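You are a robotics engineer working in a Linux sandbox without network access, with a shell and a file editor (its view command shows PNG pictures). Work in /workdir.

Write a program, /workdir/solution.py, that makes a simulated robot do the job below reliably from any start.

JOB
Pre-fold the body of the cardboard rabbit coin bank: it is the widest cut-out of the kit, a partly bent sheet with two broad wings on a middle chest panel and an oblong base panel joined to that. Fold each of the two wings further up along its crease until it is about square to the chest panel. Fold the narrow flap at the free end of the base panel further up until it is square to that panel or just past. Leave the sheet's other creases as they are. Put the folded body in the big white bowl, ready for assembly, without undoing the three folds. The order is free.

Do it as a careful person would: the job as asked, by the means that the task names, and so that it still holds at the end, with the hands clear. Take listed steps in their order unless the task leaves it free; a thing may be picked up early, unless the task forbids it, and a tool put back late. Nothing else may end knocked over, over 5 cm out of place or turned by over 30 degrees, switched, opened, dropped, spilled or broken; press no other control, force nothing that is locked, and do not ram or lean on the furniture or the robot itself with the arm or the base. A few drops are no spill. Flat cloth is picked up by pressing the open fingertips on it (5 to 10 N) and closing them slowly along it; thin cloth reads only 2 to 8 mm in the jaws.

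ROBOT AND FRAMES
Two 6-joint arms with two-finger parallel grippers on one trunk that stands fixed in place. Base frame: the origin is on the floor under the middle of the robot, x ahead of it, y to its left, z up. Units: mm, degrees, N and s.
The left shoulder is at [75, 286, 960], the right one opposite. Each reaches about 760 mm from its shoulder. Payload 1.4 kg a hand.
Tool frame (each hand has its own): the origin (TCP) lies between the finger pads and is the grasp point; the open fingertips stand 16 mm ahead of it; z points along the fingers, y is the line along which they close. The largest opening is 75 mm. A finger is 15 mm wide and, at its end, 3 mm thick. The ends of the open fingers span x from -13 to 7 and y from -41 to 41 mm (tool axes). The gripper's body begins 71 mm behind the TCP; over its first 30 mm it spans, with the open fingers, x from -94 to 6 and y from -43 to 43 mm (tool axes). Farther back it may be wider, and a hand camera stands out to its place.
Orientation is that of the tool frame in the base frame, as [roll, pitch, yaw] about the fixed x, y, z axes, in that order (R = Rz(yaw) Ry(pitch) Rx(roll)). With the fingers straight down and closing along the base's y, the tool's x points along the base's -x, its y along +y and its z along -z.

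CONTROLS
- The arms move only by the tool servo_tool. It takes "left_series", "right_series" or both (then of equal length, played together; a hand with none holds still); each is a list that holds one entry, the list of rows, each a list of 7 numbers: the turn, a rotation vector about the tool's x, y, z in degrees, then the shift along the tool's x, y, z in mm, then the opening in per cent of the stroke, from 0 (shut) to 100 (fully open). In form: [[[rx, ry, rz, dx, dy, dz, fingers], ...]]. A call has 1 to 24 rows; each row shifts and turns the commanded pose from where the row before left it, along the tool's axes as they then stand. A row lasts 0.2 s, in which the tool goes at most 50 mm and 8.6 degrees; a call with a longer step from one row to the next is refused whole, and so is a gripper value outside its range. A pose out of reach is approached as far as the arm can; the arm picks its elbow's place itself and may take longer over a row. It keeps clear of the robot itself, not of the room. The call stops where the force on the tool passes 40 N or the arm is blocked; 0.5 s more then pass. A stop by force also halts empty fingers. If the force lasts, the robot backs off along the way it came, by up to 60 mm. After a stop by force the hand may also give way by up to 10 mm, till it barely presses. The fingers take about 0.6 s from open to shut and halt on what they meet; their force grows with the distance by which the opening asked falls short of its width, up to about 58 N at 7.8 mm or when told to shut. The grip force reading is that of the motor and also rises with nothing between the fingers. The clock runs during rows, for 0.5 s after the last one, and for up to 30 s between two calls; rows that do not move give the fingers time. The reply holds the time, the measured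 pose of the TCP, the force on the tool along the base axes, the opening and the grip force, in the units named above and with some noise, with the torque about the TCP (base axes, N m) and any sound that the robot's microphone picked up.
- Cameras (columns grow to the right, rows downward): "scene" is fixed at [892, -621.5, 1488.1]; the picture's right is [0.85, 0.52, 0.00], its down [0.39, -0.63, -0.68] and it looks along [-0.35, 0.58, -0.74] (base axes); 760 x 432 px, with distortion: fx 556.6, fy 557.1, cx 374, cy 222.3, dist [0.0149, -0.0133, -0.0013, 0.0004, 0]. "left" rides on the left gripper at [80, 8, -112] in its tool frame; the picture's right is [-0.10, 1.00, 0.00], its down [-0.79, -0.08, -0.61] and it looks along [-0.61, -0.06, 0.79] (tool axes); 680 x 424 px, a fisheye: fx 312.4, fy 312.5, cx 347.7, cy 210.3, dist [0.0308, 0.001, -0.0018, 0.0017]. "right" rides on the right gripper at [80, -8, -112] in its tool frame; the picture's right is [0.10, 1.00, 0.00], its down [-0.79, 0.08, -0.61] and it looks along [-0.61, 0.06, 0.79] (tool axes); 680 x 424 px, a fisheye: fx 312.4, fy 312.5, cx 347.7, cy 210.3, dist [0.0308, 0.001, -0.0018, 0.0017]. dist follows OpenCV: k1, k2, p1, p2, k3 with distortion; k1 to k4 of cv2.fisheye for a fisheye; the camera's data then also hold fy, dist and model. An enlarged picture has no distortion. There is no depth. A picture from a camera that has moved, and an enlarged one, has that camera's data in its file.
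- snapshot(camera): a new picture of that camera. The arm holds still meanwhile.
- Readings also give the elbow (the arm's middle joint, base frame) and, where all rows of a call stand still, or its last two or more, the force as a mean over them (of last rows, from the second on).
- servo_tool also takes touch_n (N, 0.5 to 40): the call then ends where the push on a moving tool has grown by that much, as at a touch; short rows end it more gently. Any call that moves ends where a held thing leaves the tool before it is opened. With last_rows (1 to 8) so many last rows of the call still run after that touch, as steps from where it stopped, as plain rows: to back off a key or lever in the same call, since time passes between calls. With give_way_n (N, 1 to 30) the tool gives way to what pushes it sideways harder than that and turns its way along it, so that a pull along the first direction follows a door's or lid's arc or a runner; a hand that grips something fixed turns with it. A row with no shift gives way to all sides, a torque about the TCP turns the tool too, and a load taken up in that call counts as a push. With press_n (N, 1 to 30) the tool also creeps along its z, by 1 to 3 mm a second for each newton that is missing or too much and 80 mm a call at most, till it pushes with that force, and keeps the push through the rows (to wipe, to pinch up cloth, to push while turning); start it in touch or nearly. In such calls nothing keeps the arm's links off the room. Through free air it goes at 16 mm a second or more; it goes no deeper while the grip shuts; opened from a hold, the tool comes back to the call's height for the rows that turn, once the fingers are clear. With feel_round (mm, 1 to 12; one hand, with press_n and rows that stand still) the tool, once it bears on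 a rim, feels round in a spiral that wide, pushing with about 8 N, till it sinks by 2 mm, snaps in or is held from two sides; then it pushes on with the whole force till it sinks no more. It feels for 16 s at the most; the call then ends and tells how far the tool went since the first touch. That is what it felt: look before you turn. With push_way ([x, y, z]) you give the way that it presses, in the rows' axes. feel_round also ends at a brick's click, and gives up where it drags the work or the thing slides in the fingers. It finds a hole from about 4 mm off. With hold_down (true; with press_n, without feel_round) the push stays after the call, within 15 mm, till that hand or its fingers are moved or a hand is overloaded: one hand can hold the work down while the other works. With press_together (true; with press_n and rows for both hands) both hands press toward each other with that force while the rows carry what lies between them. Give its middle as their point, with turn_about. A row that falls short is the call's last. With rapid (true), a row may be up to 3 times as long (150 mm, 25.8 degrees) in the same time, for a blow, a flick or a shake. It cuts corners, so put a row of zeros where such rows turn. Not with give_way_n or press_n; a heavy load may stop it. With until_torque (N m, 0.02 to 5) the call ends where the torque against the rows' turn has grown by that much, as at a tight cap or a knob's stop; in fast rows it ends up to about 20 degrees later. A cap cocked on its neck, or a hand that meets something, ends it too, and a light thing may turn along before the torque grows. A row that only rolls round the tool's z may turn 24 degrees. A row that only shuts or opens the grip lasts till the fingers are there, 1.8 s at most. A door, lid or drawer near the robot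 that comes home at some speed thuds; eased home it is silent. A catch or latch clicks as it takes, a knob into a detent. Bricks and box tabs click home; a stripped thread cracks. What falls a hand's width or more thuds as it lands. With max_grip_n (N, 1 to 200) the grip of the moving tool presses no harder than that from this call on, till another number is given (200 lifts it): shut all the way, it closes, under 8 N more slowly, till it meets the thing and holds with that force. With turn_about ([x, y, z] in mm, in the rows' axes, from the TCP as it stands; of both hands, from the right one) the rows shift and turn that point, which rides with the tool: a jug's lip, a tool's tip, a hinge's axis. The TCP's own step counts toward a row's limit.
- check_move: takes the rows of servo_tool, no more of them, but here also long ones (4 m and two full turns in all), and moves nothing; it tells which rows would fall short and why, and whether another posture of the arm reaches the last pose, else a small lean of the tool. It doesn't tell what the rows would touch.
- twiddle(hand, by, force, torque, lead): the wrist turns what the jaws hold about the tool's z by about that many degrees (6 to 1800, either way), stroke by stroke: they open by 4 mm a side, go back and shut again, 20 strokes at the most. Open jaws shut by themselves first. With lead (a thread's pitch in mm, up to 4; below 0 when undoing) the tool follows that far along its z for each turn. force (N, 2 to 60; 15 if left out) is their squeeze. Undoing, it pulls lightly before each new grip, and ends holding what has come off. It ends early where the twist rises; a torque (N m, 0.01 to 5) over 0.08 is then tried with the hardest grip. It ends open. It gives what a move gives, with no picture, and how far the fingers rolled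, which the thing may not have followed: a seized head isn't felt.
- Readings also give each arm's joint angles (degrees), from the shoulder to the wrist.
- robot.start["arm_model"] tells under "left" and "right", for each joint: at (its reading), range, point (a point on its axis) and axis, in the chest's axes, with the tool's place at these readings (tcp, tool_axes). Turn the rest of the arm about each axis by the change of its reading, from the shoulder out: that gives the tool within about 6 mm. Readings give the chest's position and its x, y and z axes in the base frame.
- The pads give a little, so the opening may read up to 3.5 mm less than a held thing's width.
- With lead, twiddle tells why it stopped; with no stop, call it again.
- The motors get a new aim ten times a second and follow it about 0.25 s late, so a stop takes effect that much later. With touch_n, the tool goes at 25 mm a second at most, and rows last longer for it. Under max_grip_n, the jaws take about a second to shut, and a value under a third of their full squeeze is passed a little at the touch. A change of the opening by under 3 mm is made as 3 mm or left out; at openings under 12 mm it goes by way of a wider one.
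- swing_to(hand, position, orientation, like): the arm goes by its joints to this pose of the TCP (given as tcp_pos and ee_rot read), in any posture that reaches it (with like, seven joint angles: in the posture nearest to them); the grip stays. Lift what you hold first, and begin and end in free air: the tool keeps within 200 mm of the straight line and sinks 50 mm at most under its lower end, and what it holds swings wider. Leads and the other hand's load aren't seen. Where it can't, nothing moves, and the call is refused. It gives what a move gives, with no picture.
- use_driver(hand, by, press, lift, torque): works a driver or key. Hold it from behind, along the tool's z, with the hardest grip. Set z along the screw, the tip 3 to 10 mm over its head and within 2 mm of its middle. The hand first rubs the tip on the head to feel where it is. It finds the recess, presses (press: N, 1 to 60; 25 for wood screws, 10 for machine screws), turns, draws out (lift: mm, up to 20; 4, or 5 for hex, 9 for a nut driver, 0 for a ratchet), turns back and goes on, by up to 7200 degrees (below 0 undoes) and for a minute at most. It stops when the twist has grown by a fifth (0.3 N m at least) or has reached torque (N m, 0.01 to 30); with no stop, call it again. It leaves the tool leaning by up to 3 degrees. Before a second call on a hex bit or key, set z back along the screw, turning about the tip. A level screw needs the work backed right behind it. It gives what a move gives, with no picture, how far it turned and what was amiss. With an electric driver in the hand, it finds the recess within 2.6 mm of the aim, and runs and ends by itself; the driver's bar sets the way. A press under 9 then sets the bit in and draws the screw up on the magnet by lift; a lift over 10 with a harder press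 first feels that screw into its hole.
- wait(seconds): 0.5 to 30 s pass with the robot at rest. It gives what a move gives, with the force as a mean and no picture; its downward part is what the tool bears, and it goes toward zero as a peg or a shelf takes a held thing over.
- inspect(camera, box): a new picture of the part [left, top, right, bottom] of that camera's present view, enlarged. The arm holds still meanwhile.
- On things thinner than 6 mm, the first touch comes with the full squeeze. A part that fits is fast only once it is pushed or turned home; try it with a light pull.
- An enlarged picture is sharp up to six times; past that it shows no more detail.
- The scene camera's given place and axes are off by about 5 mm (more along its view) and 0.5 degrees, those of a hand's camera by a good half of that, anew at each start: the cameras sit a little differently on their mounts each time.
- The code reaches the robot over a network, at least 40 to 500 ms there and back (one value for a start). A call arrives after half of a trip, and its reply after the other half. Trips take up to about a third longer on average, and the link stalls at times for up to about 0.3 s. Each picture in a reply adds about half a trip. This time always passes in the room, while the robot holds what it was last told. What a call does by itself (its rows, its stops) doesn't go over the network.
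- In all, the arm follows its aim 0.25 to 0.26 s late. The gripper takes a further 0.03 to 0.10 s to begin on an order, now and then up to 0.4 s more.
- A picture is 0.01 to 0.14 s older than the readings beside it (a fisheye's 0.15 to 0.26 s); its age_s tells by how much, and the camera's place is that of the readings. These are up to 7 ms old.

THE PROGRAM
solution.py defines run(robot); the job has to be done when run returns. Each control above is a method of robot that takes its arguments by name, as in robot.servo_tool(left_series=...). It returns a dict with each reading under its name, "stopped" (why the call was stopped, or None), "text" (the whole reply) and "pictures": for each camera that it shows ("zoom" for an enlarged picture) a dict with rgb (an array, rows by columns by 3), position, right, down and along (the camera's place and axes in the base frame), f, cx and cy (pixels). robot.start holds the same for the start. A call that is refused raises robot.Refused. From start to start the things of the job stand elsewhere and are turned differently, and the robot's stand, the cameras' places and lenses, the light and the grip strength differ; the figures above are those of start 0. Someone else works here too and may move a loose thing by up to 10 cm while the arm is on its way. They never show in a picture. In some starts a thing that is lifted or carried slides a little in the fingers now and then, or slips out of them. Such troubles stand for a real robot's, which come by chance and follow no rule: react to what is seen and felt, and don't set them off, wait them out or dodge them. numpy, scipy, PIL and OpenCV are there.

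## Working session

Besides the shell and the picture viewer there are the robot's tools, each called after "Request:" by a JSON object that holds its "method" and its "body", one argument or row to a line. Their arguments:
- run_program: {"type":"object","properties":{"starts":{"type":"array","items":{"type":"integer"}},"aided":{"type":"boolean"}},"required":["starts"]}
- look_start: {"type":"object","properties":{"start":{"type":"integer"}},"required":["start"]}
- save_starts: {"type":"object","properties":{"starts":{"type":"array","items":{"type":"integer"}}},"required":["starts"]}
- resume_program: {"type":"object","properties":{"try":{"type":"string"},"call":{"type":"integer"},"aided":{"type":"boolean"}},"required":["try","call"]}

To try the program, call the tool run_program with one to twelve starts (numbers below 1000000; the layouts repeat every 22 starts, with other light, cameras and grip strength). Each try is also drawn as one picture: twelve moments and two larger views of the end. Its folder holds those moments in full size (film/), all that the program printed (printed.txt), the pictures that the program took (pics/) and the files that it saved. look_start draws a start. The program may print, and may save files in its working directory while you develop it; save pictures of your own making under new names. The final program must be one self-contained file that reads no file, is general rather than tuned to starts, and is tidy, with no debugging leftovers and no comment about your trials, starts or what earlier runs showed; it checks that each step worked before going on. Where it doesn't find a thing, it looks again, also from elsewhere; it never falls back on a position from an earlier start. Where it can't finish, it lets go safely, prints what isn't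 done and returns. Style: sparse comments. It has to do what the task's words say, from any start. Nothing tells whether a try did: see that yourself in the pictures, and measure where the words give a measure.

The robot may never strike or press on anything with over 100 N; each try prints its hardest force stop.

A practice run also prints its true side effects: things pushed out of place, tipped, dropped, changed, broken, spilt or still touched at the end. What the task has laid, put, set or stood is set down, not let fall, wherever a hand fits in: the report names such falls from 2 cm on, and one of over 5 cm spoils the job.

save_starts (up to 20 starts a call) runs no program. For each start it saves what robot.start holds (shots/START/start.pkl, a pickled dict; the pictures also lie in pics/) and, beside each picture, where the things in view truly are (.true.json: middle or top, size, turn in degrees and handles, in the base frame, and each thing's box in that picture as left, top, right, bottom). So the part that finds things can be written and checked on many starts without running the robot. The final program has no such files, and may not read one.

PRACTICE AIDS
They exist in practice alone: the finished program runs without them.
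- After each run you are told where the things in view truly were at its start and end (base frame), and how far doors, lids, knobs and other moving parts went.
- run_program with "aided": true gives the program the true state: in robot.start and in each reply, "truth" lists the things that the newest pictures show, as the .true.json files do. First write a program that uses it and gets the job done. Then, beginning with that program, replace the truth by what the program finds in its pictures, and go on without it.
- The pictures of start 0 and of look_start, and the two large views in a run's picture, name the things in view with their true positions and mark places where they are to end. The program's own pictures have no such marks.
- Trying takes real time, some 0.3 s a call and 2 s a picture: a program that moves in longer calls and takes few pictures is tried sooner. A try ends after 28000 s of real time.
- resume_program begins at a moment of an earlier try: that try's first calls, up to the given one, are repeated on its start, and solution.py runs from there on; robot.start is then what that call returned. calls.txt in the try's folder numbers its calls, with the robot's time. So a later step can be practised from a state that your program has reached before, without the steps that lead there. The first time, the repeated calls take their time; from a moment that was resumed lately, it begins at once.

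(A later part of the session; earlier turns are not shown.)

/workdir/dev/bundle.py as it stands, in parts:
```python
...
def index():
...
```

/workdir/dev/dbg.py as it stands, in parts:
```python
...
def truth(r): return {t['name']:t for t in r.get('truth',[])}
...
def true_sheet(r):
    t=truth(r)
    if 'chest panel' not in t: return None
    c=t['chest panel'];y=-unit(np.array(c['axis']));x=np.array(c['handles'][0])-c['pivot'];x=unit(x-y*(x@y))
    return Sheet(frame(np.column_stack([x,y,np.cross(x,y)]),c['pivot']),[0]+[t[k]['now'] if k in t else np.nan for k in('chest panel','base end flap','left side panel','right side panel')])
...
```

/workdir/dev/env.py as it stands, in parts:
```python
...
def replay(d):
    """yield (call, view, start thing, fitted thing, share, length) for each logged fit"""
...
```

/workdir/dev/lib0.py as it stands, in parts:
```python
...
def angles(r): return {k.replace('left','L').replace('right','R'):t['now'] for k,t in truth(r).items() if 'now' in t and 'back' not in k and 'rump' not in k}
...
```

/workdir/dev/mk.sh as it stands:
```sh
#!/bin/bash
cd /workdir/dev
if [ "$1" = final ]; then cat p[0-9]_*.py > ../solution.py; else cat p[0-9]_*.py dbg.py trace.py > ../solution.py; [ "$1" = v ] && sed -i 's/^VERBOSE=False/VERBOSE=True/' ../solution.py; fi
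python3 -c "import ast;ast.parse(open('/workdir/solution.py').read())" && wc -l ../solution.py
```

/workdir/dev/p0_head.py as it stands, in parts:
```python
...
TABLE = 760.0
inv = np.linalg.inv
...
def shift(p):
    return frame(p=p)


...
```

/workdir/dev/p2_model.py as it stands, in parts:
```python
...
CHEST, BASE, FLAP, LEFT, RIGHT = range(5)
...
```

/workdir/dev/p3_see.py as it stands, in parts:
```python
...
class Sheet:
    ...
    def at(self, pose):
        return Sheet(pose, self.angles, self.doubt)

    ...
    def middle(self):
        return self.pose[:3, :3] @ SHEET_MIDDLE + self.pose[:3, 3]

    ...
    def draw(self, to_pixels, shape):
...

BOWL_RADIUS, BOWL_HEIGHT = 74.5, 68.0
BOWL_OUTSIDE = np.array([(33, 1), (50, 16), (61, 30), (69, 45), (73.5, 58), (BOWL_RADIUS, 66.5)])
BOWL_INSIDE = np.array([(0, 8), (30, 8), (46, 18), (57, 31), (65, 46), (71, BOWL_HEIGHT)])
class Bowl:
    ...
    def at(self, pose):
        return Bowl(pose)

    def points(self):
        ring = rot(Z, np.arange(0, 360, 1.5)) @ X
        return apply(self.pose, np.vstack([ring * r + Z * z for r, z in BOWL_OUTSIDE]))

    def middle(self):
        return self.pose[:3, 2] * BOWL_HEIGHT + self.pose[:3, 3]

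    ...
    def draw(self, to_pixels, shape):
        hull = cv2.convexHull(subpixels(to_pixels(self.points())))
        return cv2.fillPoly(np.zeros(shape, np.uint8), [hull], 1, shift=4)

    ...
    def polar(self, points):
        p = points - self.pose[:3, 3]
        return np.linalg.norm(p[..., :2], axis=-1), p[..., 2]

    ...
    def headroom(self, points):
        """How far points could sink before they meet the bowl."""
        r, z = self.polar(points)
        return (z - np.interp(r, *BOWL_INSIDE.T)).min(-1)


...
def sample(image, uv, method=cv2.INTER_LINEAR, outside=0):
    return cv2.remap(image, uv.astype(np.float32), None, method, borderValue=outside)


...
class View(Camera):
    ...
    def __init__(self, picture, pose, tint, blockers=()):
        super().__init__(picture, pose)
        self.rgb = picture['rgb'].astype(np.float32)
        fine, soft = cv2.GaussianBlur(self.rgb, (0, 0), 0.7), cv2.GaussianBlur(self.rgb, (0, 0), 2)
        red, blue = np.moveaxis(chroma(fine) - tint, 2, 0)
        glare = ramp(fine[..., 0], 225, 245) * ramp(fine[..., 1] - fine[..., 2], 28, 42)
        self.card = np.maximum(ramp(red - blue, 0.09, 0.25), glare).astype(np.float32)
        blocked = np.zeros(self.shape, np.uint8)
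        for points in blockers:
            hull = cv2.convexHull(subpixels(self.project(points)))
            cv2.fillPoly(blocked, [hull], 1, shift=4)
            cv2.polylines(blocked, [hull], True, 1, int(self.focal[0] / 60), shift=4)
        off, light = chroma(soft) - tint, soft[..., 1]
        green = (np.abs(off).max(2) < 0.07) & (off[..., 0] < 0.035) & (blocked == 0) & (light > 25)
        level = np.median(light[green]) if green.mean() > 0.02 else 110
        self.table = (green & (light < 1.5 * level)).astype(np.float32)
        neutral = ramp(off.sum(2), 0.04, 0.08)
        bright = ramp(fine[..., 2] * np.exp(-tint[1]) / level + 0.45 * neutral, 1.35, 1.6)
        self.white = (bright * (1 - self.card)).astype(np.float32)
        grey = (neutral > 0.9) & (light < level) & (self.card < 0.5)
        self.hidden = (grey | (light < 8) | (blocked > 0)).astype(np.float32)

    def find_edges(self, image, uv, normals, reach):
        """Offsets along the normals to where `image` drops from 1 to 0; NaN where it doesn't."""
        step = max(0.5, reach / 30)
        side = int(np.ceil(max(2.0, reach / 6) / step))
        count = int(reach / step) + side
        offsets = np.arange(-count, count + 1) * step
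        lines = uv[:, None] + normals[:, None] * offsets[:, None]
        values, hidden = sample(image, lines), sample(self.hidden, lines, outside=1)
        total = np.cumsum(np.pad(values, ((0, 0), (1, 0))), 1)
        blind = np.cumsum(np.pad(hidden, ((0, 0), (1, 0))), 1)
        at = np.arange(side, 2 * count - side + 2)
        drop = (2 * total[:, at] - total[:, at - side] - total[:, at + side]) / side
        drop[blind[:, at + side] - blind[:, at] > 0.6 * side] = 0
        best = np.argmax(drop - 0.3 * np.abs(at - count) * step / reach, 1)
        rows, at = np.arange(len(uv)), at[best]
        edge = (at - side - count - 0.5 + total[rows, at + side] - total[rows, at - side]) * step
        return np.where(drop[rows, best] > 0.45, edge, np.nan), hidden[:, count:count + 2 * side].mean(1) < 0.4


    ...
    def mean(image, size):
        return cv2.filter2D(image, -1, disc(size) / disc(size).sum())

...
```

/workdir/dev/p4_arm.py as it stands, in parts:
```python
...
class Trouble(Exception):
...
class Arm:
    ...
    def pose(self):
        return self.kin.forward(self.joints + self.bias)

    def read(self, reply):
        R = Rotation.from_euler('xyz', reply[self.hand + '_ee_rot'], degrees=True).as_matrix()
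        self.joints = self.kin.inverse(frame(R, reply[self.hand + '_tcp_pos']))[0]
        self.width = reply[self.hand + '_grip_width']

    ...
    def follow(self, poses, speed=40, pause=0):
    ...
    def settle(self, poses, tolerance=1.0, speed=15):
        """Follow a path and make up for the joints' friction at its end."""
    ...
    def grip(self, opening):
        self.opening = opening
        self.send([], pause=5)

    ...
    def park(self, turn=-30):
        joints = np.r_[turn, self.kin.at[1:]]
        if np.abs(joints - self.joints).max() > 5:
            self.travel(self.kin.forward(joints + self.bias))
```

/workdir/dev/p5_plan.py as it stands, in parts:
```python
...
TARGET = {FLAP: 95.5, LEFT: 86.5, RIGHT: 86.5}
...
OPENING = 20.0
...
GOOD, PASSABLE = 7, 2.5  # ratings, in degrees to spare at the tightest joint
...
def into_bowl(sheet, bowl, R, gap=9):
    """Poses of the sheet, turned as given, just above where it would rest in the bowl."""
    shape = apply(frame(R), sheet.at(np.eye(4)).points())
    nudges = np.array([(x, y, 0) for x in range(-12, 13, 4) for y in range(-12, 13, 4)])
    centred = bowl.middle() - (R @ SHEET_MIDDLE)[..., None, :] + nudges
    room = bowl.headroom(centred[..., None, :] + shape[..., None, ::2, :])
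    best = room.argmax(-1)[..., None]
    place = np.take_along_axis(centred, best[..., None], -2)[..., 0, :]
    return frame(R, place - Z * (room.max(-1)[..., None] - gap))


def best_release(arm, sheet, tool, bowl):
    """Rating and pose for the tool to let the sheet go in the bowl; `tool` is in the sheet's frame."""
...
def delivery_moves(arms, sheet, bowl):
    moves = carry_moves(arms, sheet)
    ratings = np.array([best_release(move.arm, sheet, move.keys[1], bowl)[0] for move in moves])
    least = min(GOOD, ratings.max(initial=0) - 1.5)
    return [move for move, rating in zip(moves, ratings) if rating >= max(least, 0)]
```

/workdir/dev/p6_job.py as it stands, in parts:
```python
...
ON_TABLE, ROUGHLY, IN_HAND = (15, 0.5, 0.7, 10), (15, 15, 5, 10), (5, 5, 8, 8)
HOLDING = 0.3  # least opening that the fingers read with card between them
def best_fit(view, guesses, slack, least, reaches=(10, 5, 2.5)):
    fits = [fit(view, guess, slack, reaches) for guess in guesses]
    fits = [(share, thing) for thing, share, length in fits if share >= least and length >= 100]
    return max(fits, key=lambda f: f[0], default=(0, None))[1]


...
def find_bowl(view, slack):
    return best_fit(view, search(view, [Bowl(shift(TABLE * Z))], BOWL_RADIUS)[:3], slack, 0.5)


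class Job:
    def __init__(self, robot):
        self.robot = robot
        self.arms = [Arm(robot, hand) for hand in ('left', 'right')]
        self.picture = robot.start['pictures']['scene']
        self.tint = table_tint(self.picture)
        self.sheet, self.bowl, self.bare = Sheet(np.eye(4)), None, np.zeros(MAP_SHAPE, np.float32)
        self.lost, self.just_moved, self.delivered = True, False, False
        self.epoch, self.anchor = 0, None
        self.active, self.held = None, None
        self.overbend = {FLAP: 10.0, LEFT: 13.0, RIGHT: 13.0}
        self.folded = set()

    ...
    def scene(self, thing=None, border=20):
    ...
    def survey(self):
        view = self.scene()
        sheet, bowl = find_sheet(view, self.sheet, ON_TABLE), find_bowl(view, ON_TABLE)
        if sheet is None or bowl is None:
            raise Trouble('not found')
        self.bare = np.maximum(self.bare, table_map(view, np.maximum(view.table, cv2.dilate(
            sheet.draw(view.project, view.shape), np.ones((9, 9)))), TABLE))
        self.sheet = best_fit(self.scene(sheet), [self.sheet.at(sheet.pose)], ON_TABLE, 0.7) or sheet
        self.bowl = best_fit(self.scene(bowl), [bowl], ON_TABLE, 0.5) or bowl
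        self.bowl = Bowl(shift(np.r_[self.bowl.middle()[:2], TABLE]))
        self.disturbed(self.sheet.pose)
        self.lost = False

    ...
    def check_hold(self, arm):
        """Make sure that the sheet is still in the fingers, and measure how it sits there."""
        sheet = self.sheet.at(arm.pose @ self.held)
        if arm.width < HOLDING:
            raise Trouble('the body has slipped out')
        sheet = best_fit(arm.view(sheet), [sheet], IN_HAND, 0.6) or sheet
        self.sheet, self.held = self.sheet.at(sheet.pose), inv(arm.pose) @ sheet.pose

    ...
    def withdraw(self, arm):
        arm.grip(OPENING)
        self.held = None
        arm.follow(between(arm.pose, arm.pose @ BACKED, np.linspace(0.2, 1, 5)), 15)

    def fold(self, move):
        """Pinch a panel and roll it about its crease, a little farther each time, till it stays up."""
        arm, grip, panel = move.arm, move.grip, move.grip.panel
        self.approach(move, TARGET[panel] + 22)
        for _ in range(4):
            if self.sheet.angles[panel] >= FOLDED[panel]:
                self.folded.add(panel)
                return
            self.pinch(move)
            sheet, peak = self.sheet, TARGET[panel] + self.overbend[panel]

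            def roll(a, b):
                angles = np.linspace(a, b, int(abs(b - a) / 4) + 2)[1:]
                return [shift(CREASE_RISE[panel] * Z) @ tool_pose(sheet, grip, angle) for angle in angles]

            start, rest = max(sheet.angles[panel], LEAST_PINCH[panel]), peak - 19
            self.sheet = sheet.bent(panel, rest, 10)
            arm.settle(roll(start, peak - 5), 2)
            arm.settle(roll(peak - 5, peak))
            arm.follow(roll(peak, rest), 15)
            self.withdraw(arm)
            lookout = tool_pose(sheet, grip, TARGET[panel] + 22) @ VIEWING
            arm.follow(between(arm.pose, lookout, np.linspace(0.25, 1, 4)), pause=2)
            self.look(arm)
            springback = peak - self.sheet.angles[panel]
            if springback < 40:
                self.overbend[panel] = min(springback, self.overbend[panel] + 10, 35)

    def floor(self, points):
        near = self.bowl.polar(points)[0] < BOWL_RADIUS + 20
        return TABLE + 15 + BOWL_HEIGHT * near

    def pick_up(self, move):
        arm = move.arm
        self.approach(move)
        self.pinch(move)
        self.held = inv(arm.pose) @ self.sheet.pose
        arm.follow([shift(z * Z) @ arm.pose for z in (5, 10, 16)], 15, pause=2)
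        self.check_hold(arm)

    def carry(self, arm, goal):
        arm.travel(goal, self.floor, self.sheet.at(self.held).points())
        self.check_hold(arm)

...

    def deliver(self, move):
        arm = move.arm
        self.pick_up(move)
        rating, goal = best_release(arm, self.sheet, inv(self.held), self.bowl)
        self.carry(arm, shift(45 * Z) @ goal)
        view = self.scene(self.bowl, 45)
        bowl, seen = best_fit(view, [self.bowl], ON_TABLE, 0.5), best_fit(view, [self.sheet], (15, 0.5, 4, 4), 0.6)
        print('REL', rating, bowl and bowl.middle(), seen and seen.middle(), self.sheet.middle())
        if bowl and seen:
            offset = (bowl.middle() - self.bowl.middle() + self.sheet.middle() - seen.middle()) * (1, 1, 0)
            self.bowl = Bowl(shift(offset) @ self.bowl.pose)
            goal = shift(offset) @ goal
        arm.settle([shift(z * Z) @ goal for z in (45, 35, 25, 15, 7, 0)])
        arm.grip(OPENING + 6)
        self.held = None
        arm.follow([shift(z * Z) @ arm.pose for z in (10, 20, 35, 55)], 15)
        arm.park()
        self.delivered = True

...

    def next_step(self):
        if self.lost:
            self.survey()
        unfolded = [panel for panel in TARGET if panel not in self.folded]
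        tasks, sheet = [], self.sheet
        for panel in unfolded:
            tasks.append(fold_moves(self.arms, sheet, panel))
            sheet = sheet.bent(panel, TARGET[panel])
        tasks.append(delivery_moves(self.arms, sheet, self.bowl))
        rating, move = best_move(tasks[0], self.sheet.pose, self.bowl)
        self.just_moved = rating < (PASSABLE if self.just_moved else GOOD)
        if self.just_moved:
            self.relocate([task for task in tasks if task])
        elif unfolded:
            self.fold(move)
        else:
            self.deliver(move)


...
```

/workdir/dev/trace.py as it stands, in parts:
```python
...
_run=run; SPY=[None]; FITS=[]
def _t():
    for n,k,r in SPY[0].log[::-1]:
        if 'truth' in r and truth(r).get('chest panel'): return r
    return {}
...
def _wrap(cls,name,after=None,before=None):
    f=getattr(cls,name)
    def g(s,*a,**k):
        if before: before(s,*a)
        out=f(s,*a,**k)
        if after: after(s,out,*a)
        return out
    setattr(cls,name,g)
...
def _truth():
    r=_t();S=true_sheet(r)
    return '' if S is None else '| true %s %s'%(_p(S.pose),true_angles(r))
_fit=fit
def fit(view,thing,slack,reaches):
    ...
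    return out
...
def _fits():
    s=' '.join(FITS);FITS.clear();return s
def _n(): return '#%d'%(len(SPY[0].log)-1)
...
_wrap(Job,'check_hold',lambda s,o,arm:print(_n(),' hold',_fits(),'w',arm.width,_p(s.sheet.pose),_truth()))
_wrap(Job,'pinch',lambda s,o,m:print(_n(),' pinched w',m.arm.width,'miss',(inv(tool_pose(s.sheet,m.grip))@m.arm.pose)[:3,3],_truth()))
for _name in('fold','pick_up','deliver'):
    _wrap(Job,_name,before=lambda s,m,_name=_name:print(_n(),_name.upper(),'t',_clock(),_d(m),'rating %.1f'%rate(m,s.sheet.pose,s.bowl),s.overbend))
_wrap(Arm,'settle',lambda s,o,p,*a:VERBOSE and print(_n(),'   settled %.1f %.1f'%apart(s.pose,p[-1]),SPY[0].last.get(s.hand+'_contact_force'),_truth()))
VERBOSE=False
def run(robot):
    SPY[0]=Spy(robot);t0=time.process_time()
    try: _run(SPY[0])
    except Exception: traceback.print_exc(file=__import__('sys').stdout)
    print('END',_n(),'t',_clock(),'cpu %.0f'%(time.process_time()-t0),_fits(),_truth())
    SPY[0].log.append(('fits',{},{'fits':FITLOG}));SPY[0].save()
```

View /workdir/pics/a.png

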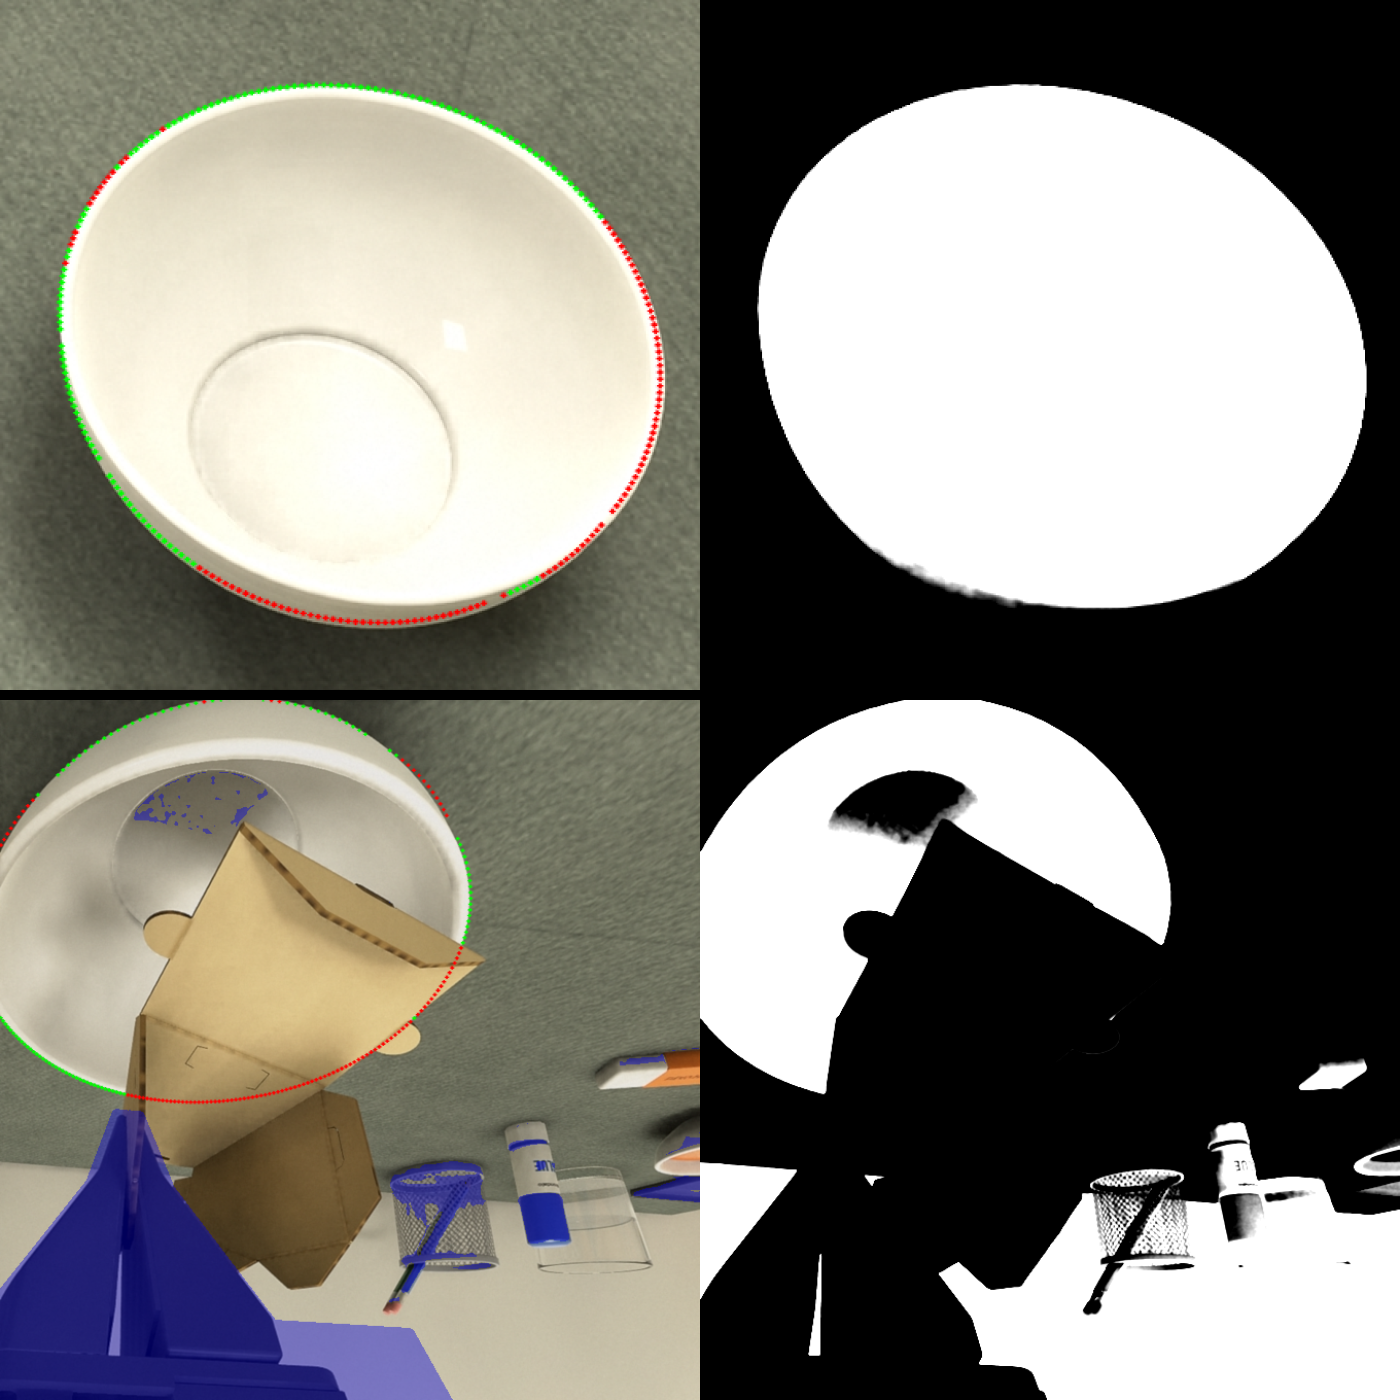

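```bash
cd /workdir/dev; python3 - <<'E'
import re
s=open('p3_see.py').read()
s=s.replace("""        self.hidden = (grey | (light < 8) | (blocked > 0)).astype(np.float32)
""","""        self.hidden = (grey | (light < 8) | (blocked > 0)).astype(np.float32)
        self.unclear = np.maximum(self.hidden, light < 0.33 * level)
""")
s=s.replace("""        return np.where(drop[rows, best] > 0.45, edge, np.nan), hidden[:, count:count + 2 * side].mean(1) < 0.4
""","""        seen = sample(self.unclear, lines[:, count - side:count + 2 * side], outside=1).mean(1) < 0.35
        return np.where(drop[rows, best] > 0.45, edge, np.nan), seen
""")
s=s.replace("""    def find_edges(self""","""    def hide(self, thing):
        mask = cv2.dilate(thing.draw(self.project, self.shape), np.ones((7, 7)))
        self.hidden, self.unclear = np.maximum(self.hidden, mask), np.maximum(self.unclear, mask)

    def find_edges(self""")
s=s.replace("BOWL_OUTSIDE = np.array([(33, 1), (50, 16), (61, 30), (69, 45), (73.5, 58), (BOWL_RADIUS, 66.5)])",
"BOWL_OUTSIDE = np.array([(33, 1), (50, 16), (61, 30), (69, 45), (74, 57), (BOWL_RADIUS, 66.5)])")
s=s.replace("BOWL_RADIUS, BOWL_HEIGHT = 74.5, 68.0","BOWL_RADIUS, BOWL_HEIGHT = 74.8, 68.0")
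open('p3_see.py','w').write(s)

s=open('p5_plan.py').read()
s=s.replace("""    least = min(GOOD, ratings.max(initial=0) - 1.5)
    return [move for move, rating in zip(moves, ratings) if rating >= max(least, 0)]
""","""    best = ratings.max(initial=0)
    return [move._replace(cost=0.5 * move.cost + 0.7 * (best - rating))
            for move, rating in zip(moves, ratings) if rating >= max(min(GOOD, best - 1.5), 0)]
""")
s=s.replace("gap=9","gap=12")
s=s.replace("nudges = np.array([(x, y, 0) for x in range(-12, 13, 4) for y in range(-12, 13, 4)])",
"nudges = np.array(list(itertools.product(range(-12, 13, 2), (-3, 0, 3), [0]))) @ np.swapaxes(R, -1, -2) * (1, 1, 0)")
open('p5_plan.py','w').write(s)

s=open('p6_job.py').read()
s=s.replace("{FLAP: 10.0, LEFT: 13.0, RIGHT: 13.0}","{FLAP: 0.0, LEFT: 4.0, RIGHT: 4.0}")
s=s.replace("LEAST_PINCH[panel]), peak - 19","LEAST_PINCH[panel]), peak - max(self.overbend[panel], 6)")
s=s.replace("""            springback = peak - self.sheet.angles[panel]
            if springback < 40:
                self.overbend[panel] = min(springback, self.overbend[panel] + 10, 35)
""","""            short = TARGET[panel] - self.sheet.angles[panel]
            if short < 28:
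                self.overbend[panel] = min(self.overbend[panel] + min(0.9 * short, 15), 35)
""")
s=s.replace("BOWL_RADIUS + 20\n","BOWL_RADIUS + 35\n")
a=s.index("    def deliver(self");b=s.index("    def next_step")
s=s[:a]+'''    def watch_bowl(self):
        """Follow the bowl with the scene camera, in case it has been moved."""
        bowl = best_fit(self.scene(self.bowl), [self.bowl], ON_TABLE, 0.6) or find_bowl(self.scene(), ON_TABLE)
        if bowl:
            self.bowl = bowl.upright(TABLE)

    def sight_bowl(self, arm):
        """Measure the bowl under the held sheet; returns how far it was from its known place."""
        view, known = arm.view(self.bowl), self.bowl
        view.hide(self.sheet)
        guesses = [known.at(shift((x, y, 0)) @ known.pose) for x in (0, -18, 18) for y in (0, -18, 18)]
        bowl = best_fit(view, guesses, (15, 4, 1.5, 1), 0.55)
        if bowl is None:
            return None
        self.bowl = bowl.upright()
        return self.bowl.middle() - known.middle()

    def deliver(self, move):
        arm = move.arm
        self.pick_up(move)
        for _ in range(3):
            self.watch_bowl()
            rating, goal = best_release(arm, self.sheet, inv(self.held), self.bowl)
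            if rating < 0:
                raise Trouble('the bowl is out of reach with this grip')
            place = goal @ self.held
            self.carry(arm, shift(45 * Z) @ goal)
            offset = self.sight_bowl(arm)
            if offset is not None:
                break
        else:
            raise Trouble('the bowl is not in sight')
        place = shift(offset) @ place
        arm.settle([shift(z * Z) @ place @ inv(self.held) for z in (45, 35, 25)])
        self.check_hold(arm)
        offset = self.sight_bowl(arm)
        if offset is not None:
            place = shift(offset) @ place
        arm.settle([shift(z * Z) @ place @ inv(self.held) for z in (25, 16, 8, 0)], speed=10)
        self.sheet = self.sheet.at(arm.pose @ self.held)
        arm.grip(OPENING + 6)
        self.held = None
        arm.follow([shift(z * Z) @ arm.pose for z in (10, 20, 35, 55)], 15)
        arm.park()
        best_fit(self.scene(self.bowl), [self.sheet], (15, 10, 10, 10), 0.5)
        self.delivered = True

    def let_go(self):
        arm = self.active
        if arm is None:
            return
        if self.held is not None:
            self.lost = True
            if arm.width >= HOLDING:
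                points = self.sheet.at(arm.pose @ self.held).points()
                drop = points[:, 2].min() - TABLE - 3
                if self.bowl.polar(points)[0].min() < BOWL_RADIUS + 10:
                    drop = min(drop, self.bowl.headroom(points) - 10)
                arm.follow([shift(-max(drop, 0) * Z) @ arm.pose], 15)
        self.withdraw(arm)
        if self.lost:
            arm.park()

'''+s[b:]
s=s.replace("self.bowl = Bowl(shift(np.r_[self.bowl.middle()[:2], TABLE]))","self.bowl = self.bowl.upright(TABLE)")
open('p6_job.py','w').write(s)
s=open('p3_see.py').read()
s=s.replace("""        return Bowl(pose)

""","""        return Bowl(pose)

    def upright(self, foot=None):
        x, y, z = self.middle()
        return Bowl(shift((x, y, foot or z - BOWL_HEIGHT)))

""")
open('p3_see.py','w').write(s)
s=open('trace.py').read()
s=s.replace("_wrap(Job,'pinch'","_wrap(Job,'watch_bowl',lambda s,o:print(_n(),' watch',_fits(),s.bowl.middle(),_tb()))\n_wrap(Job,'sight_bowl',lambda s,o,arm:print(_n(),' sight',_fits(),o,s.bowl.middle(),'rel',s.bowl.middle()-s.sheet.pose[:3,3],_tb()))\n_wrap(Job,'pinch'")
s=s.replace("_fit=fit","""def _tb():
    for n,k,r in SPY[0].log[::-1]:
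        if 'sponge bowl' in truth(r):
            c=np.array(truth(r)['sponge bowl']['centre'])+Z*34;S=true_sheet(_t())
            return '| true %s rel %s'%(c,S and c-S.pose[:3,3])
    return ''
_fit=fit""")
s=s.replace("s.overbend))","np.array(list(s.overbend.values()))))")
s=s.replace("VERBOSE=False","_wrap(Arm,'grip',before=lambda s,o:o>OPENING and print(_n(),' release',_truth()))\nVERBOSE=False")
s=s.replace("print('END',","print('END',")
s=s.replace("    try: _run(SPY[0])","    import sys;out=sys.stdout;sys.stdout=open('trace.txt','w')\n    try: _run(SPY[0])")
s=s.replace("    SPY[0].log.append(('fits'","    sys.stdout.close();sys.stdout=out\n    print(*[l for l in open('trace.txt') if not l.startswith('#')],sep='')\n    SPY[0].log.append(('fits'")
open('trace.py','w').write(s)
E
cat > t2.py <<'E'
exec(open('env.py').read())
for j,v,a,b,s,l in replay('007_start2'):
    if j in(9,13,18,61,90,116,3): print(j,'%.2f'%s,'%.2f'%fit(v,b,(5,5,3,3),(3,2.5))[1],end='; ')
E
python3 t2.py; python3 t.py; ./mk.sh
```

```text
3 0.73 0.83; 9 0.76 0.95; 13 0.72 0.92; 18 0.71 0.89; 61 0.81 0.99; 90 0.80 0.97; 116 0.99 0.99; 378 0 [20, 16, 16, 39] ['-15 l end  l-15 f1', '16 l left l-15 f-1', '2 r righ l-30 f1', '17 r left l-40 f-1'] 0.2
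   -> l left l-30 f-1 16 16 [0.7 2.5] -30 ['14 r end  l-15 f-1', '15 l left l-30 f-1', '15 r righ l-30 f1', '17 r righ l-40 f1'] 0.9
   release 14.0 [-5.   0.  49.2] [-0. -0.  0.]
378 -50 [20, 16, 16, 39] ['-6 r end  l-15 f-1', '15 l left l-30 f-1', '2 r righ l-30 f1', '17 r left l-30 f-1'] 0.2
   -> l left l-30 f-1 16 16 [0.7 2.5] -30 ['14 r end  l-15 f-1', '15 l left l-30 f-1', '16 r righ l-15 f1', '17 r righ l-30 f1'] 1.2
   release 14.0 [-3.2  3.8 49.2] [ -0.  -0. -50.]
428 0 [20, 16, 16, 24] ['-14 l end  l15 f-1', '15 l left l-30 f-1', '2 r righ l-30 f1', '17 r left l-48 f-1'] 0.3
   -> l left l-30 f-1 16 16 [-47.3   2.5] -30 ['14 r end  l-15 f-1', '15 l left l-30 f-1', '15 r righ l-30 f1', '17 r righ l-48 f1'] 0.9
   release 14.0 [-5.  -0.  49.2] [-0.  0. -0.]
428 -100 [20, 16, 16, 22] ['-9 r end  l15 f1', '3 l left l-30 f-1', '2 r righ l-30 f1', '17 r left l-40 f-1'] 0.2
   -> l left l-40 f-1 16 16 [-22.3   2.5] -30 ['14 r end  l-15 f-1', '12 l left l-30 f-1', '16 r righ l-15 f1', '17 r left l-40 f-1'] 0.7
   release 14.0 [-4.3 -2.5 49.2] [-0. -0. 30.]
478 0 [20, 16, 16, 12] ['-44 l end  l15 f-1', '15 l left l-30 f-1', '2 r righ l-30 f1', '17 r left l-55 f-1'] 0.2
   -> l left l-30 f-1 16 16 [-72.3 -47.5] -30 ['14 r end  l-15 f-1', '15 l left l-30 f-1', '15 r righ l-30 f1', '17 r righ l-55 f1'] 0.7
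   release 14.0 [-4.7  1.7 49.2] [  0.   0. -20.]
528 -50 [20, 16, 16, 8] ['-74 r end  l15 f1', '-16 l left l-30 f-1', '2 r righ l-30 f1', '16 r left l-55 f-1'] 0.2
   -> l left l-30 f-1 16 16 [-122.3    2.5] -30 ['14 r end  l-15 f-1', '15 l left l-30 f-1', '15 r righ l-30 f1', '16 r righ l-55 f1'] 0.7
   release 11.5 [ 1.2  0.2 49.6] [  1.3  -9.9 -20.6]
578 -100 [20, 16, 16, 2] ['-110 r end  l15 f1', '-61 l left l15 f1', '2 r righ l-30 f1', '-263 r left l-55 f1'] 0.2
   -> r righ l-40 f1 11 16 [-120.5   54.3] -60 ['13 r end  l-15 f-1', '-114 l left l15 f1', '12 l righ l-30 f1', '8 r left l-55 f1'] 0.6
   release 8.7 [10.8  1.2 51.7] [  14.5   -3.2 -170.1]
1201 ../solution.py
```

Request:
{"method": "run_program", "body": {
  "starts": [4,0,8],
  "aided": true
}}

```text
start 4: the program ran to its end; ended at 245 s after 162 calls; force stops 0; side effects: none; picture: runs/008_start4/film.png
truly, at the start (base frame, mm): base end flap middle [326.0, 0.0, 772.0], turned to 45.0 degrees (shut 0.0, open 98.0); left side panel middle [413.0, 39.0, 777.0], turned to 44.9 degrees (shut 0.0, open 82.0); right side panel middle [413.0, -39.0, 777.0], turned to 45.0 degrees (shut 0.0, open 82.0); cardboard body sheet middle [353.0, 0.0, 764.0], turned -90.0 degrees; sponge bowl middle [580.0, -100.0, 794.0], turned -90.0 degrees; left rear flap middle [412.0, 63.0, 799.0], turned to -0.0 degrees (shut 0.0, open 94.0); right rear flap middle [412.0, -63.0, 799.0], turned to 2.0 degrees (shut 0.0, open 94.0); left floor flap middle [384.0, 51.0, 780.0], turned to 3.0 degrees (shut 0.0, open 109.0); right floor flap middle [384.0, -52.0, 780.0], turned to 2.0 degrees (shut 0.0, open 109.0); left top flap middle [437.0, 45.0, 790.0], turned to -0.0 degrees (shut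 0.0, open 85.0); right base tab middle [355.0, -37.0, 764.0], turned to 5.0 degrees (shut 0.0, open 109.0); right top flap middle [437.0, -45.0, 790.0], turned to -0.0 degrees (shut 0.0, open 85.0); rump panel middle [450.0, -255.0, 769.0], turned to 33.0 degrees (shut 0.0, open 29.0); chest panel middle [403.0, 0.0, 761.0], turned to 7.9 degrees (shut 0.0, open 99.0); left neck tab middle [441.0, 18.0, 766.0], turned to -0.0 degrees (shut 0.0, open 75.0); left back tab middle [487.0, -239.0, 765.0], turned to 62.0 degrees (shut 0.0, open 85.0)
truly, at the end (base frame, mm): base end flap middle [534.0, -74.0, 814.0], turned to 94.8 degrees (shut 0.0, open 98.0); left side panel middle [615.0, -90.0, 818.0], turned to 83.1 degrees (shut 0.0, open 82.0); right side panel middle [588.0, -136.0, 819.0], turned to 82.9 degrees (shut 0.0, open 82.0); cardboard body sheet middle [553.0, -85.0, 804.0], turned -120.0 degrees; sponge bowl middle [580.0, -100.0, 794.0], turned -90.0 degrees; cardboard offcut middle [441.0, 460.0, 761.0], turned -20.0 degrees; cardboard tail middle [461.0, -394.0, 761.0], turned -86.0 degrees; cardboard offcut middle [470.0, 400.0, 761.0], turned -140.0 degrees; cardboard offcut middle [453.0, 330.0, 761.0], turned -70.0 degrees; cardboard carrot middle [473.0, -427.0, 761.0], turned 114.0 degrees; cardboard offcut middle [488.0, 521.0, 761.0], turned 60.0 degrees; right shoulder flap middle [512.0, -411.0, 761.0], turned to -0.0 degrees (shut 0.0, open -108.0); right whisker flap middle [540.0, -386.0, 784.0], turned to 76.0 degrees (shut 0.0, open 80.0); rump panel middle [450.0, -255.0, 769.0], turned to 33.0 degrees (shut 0.0, open 29.0); right cheek panel middle [541.0, -350.0, 786.0], turned to 90.0 degrees (shut 0.0, open 90.0); right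 back tab middle [480.0, -283.0, 764.0], turned to 48.0 degrees (shut 0.0, open 85.0)
truly, parts that move: base end flap turns from 0 (shut) to 98 (open) degrees: 45 at the start, 45 to 99.8 on the way, 94.8 at the end; left side panel turns from 0 (shut) to 82 (open) degrees: 44.9 at the start, 44 to 90.2 on the way, 83.1 at the end; right side panel turns from 0 (shut) to 82 (open) degrees: 45 at the start, 43.5 to 91.7 on the way, 82.9 at the end; left rear flap turns from 0 (shut) to 94 (open) degrees: -0 at the start, -0.1 to -0 on the way, -0 at the end; right rear flap turns from 0 (shut) to 94 (open) degrees: 2 at the start, 0.3 to 2 on the way, 0.4 at the end; left floor flap turns from 0 (shut) to 109 (open) degrees: 3 at the start, 0.5 to 4.4 on the way, 4.2 at the end; right floor flap turns from 0 (shut) to 109 (open) degrees: 2 at the start, -0.9 to 2.6 on the way, -0.2 at the end; left top flap turns from 0 (shut) to 85 (open) degrees: -0 at the start, -0.2 to 0.1 on the way, -0 at the end
the fingers have missed the end flap
END #162 t 245.0 cpu 12 0.71/346 | true [574. -97.  37.] [  0.    2.3 -30.2] F94.8 L83.1 R82.9 C11.1 [right floor flap -0.2]

start 0: the program ran to its end; ended at 307 s after 214 calls; force stops 0; side effects: none; picture: runs/008_start0/film.png
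truly, at the start (base frame, mm): base end flap middle [526.0, -100.0, 772.0], turned to 45.0 degrees (shut 0.0, open 98.0); left side panel middle [613.0, -61.0, 777.0], turned to 44.9 degrees (shut 0.0, open 82.0); right side panel middle [613.0, -139.0, 777.0], turned to 45.0 degrees (shut 0.0, open 82.0); cardboard body sheet middle [553.0, -100.0, 764.0], turned -90.0 degrees; sponge bowl middle [780.0, -200.0, 794.0], turned -90.0 degrees; right base tab middle [555.0, -137.0, 764.0], turned to 5.0 degrees (shut 0.0, open 109.0); right floor flap middle [584.0, -152.0, 780.0], turned to 2.0 degrees (shut 0.0, open 109.0); left base tab middle [555.0, -63.0, 764.0], turned to -0.0 degrees (shut 0.0, open 109.0); right rear flap middle [612.0, -163.0, 799.0], turned to 2.0 degrees (shut 0.0, open 94.0); left floor flap middle [584.0, -49.0, 780.0], turned to 3.0 degrees (shut 0.0, open 109.0); chest panel middle [603.0, -100.0, 761.0], turned to 7.9 degrees (shut 0.0, open 99.0); left rear flap middle [612.0, -37.0, 799.0], turned to -0.0 degrees (shut 0.0, open 94.0); right top flap middle [637.0, -145.0, 790.0], turned to -0.0 degrees (shut 0.0, open 85.0); left top flap middle [637.0, -55.0, 790.0], turned to -0.0 degrees (shut 0.0, open 85.0); left neck tab middle [641.0, -82.0, 766.0], turned to -0.0 degrees (shut 0.0, open 75.0)
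truly, at the end (base frame, mm): base end flap middle [844.0, -198.0, 838.0], turned to 94.1 degrees (shut 0.0, open 98.0); left side panel middle [775.0, -226.0, 804.0], turned to 84.9 degrees (shut 0.0, open 82.0); right side panel middle [774.0, -175.0, 804.0], turned to 86.5 degrees (shut 0.0, open 82.0); cardboard body sheet middle [830.0, -199.0, 817.0], turned 91.0 degrees; sponge bowl middle [780.0, -200.0, 794.0], turned -90.0 degrees; cardboard offcut middle [641.0, 360.0, 761.0], turned -20.0 degrees; cardboard offcut middle [688.0, 421.0, 761.0], turned 60.0 degrees; cardboard offcut middle [670.0, 300.0, 761.0], turned -140.0 degrees; cardboard offcut middle [653.0, 230.0, 761.0], turned -70.0 degrees; rump panel middle [650.0, -355.0, 769.0], turned to 33.0 degrees (shut 0.0, open 29.0)
truly, parts that move: base end flap turns from 0 (shut) to 98 (open) degrees: 45 at the start, 45 to 101.6 on the way, 94.1 at the end; left side panel turns from 0 (shut) to 82 (open) degrees: 44.9 at the start, 42.8 to 93 on the way, 84.9 at the end; right side panel turns from 0 (shut) to 82 (open) degrees: 45 at the start, 42.4 to 92.7 on the way, 86.5 at the end; right base tab turns from 0 (shut) to 109 (open) degrees: 5 at the start, 5 to 5 on the way, 5 at the end; right floor flap turns from 0 (shut) to 109 (open) degrees: 2 at the start, -1.1 to 2.6 on the way, -0.3 at the end; left base tab turns from 0 (shut) to 109 (open) degrees: -0 at the start, -0 to 1.4 on the way, 0.7 at the end; right rear flap turns from 0 (shut) to 94 (open) degrees: 2 at the start, -0 to 2 on the way, 0.1 at the end; left floor flap turns from 0 (shut) to 109 (open) degrees: 3 at the start, 0.7 to 5.5 on the way, 4.7 at the end
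the bowl is not in sight
not found
not found
END #214 t 307.0 cpu 19 0.33/192 0.28/162 0.21/144 0.35/242 0.02/12 0.03/14 0.03/14 0.33/198 0.27/154 0.22/150 0.34/230 0.03/14 0.02/12 0.03/16 | true [ 812. -199.   40.] [  48.6    0.5 -172.2] F94.1 L84.9 R86.5 C11.0 [right floor flap -0.3] [right neck tab 3.6]

start 8: the program ran to its end; ended at 337 s after 182 calls; force stops 0; side effects: none; picture: runs/008_start8/film.png
truly, at the start (base frame, mm): base end flap middle [426.0, 0.0, 772.0], turned to 45.0 degrees (shut 0.0, open 98.0); left side panel middle [513.0, 39.0, 777.0], turned to 44.9 degrees (shut 0.0, open 82.0); right side panel middle [513.0, -39.0, 777.0], turned to 45.0 degrees (shut 0.0, open 82.0); cardboard body sheet middle [453.0, 0.0, 764.0], turned -90.0 degrees; sponge bowl middle [680.0, -100.0, 794.0], turned -90.0 degrees; right floor flap middle [484.0, -52.0, 780.0], turned to 2.0 degrees (shut 0.0, open 109.0); right rear flap middle [512.0, -63.0, 799.0], turned to 2.0 degrees (shut 0.0, open 94.0); right base tab middle [455.0, -37.0, 764.0], turned to 5.0 degrees (shut 0.0, open 109.0); left base tab middle [455.0, 37.0, 764.0], turned to -0.0 degrees (shut 0.0, open 109.0); left floor flap middle [484.0, 51.0, 780.0], turned to 3.0 degrees (shut 0.0, open 109.0); left rear flap middle [512.0, 63.0, 799.0], turned to -0.0 degrees (shut 0.0, open 94.0); right top flap middle [537.0, -45.0, 790.0], turned to -0.0 degrees (shut 0.0, open 85.0); chest panel middle [503.0, 0.0, 761.0], turned to 7.9 degrees (shut 0.0, open 99.0); left top flap middle [537.0, 45.0, 790.0], turned to -0.0 degrees (shut 0.0, open 85.0); right neck tab middle [541.0, -18.0, 766.0], turned to -0.0 degrees (shut 0.0, open 75.0); rump panel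 middle [550.0, -255.0, 769.0], turned to 33.0 degrees (shut 0.0, open 29.0)
truly, at the end (base frame, mm): base end flap middle [648.0, -138.0, 802.0], turned to 93.6 degrees (shut 0.0, open 98.0); left side panel middle [676.0, -64.0, 822.0], turned to 83.9 degrees (shut 0.0, open 82.0); right side panel middle [716.0, -97.0, 822.0], turned to 85.1 degrees (shut 0.0, open 82.0); cardboard body sheet middle [663.0, -120.0, 796.0], turned -40.0 degrees; sponge bowl middle [680.0, -100.0, 794.0], turned -90.0 degrees; cardboard tail middle [561.0, -394.0, 761.0], turned -86.0 degrees; cardboard carrot middle [573.0, -428.0, 761.0], turned 114.0 degrees; rump panel middle [550.0, -255.0, 769.0], turned to 33.0 degrees (shut 0.0, open 29.0); right shoulder flap middle [612.0, -411.0, 761.0], turned to -0.0 degrees (shut 0.0, open -108.0); right back tab middle [580.0, -283.0, 764.0], turned to 48.0 degrees (shut 0.0, open 85.0); right whisker flap middle [640.0, -386.0, 784.0], turned to 76.0 degrees (shut 0.0, open 80.0); left shoulder flap middle [623.0, -379.0, 761.0], turned to 0.0 degrees (shut 0.0, open -108.0); cardboard back strip with ears middle [580.0, -260.0, 761.0], turned -100.0 degrees; right cheek panel middle [641.0, -350.0, 786.0], turned to 90.0 degrees (shut 0.0, open 90.0); coin middle [530.0, -655.0, 761.0], turned -40.0 degrees; right head flap middle [645.0, -322.0, 784.0], turned to 84.0 degrees (shut 0.0, open 88.0)
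truly, parts that move: base end flap turns from 0 (shut) to 98 (open) degrees: 45 at the start, 45 to 98.3 on the way, 93.6 at the end; left side panel turns from 0 (shut) to 82 (open) degrees: 44.9 at the start, 43.6 to 90.9 on the way, 83.9 at the end; right side panel turns from 0 (shut) to 82 (open) degrees: 45 at the start, 43.4 to 94.1 on the way, 85.1 at the end; right floor flap turns from 0 (shut) to 109 (open) degrees: 2 at the start, -1.3 to 2.6 on the way, -0.3 at the end; right rear flap turns from 0 (shut) to 94 (open) degrees: 2 at the start, 1.9 to 2.1 on the way, 2 at the end; right base tab turns from 0 (shut) to 109 (open) degrees: 5 at the start, 5 to 5 on the way, 5 at the end; left base tab turns from 0 (shut) to 109 (open) degrees: -0 at the start, -0 to 0.9 on the way, 0.3 at the end; left floor flap turns from 0 (shut) to 109 (open) degrees: 3 at the start, 0.4 to 5 on the way, 4.4 at the end
the right arm stopped: out of reach
the right arm stopped: out of reach
END #182 t 336.2 cpu 13 0.99/166 | true [ 679. -100.   35.] [ 4.4 -8.1 50.1] F93.6 L83.9 R85.1 C12.3 [right floor flap -0.3]
```

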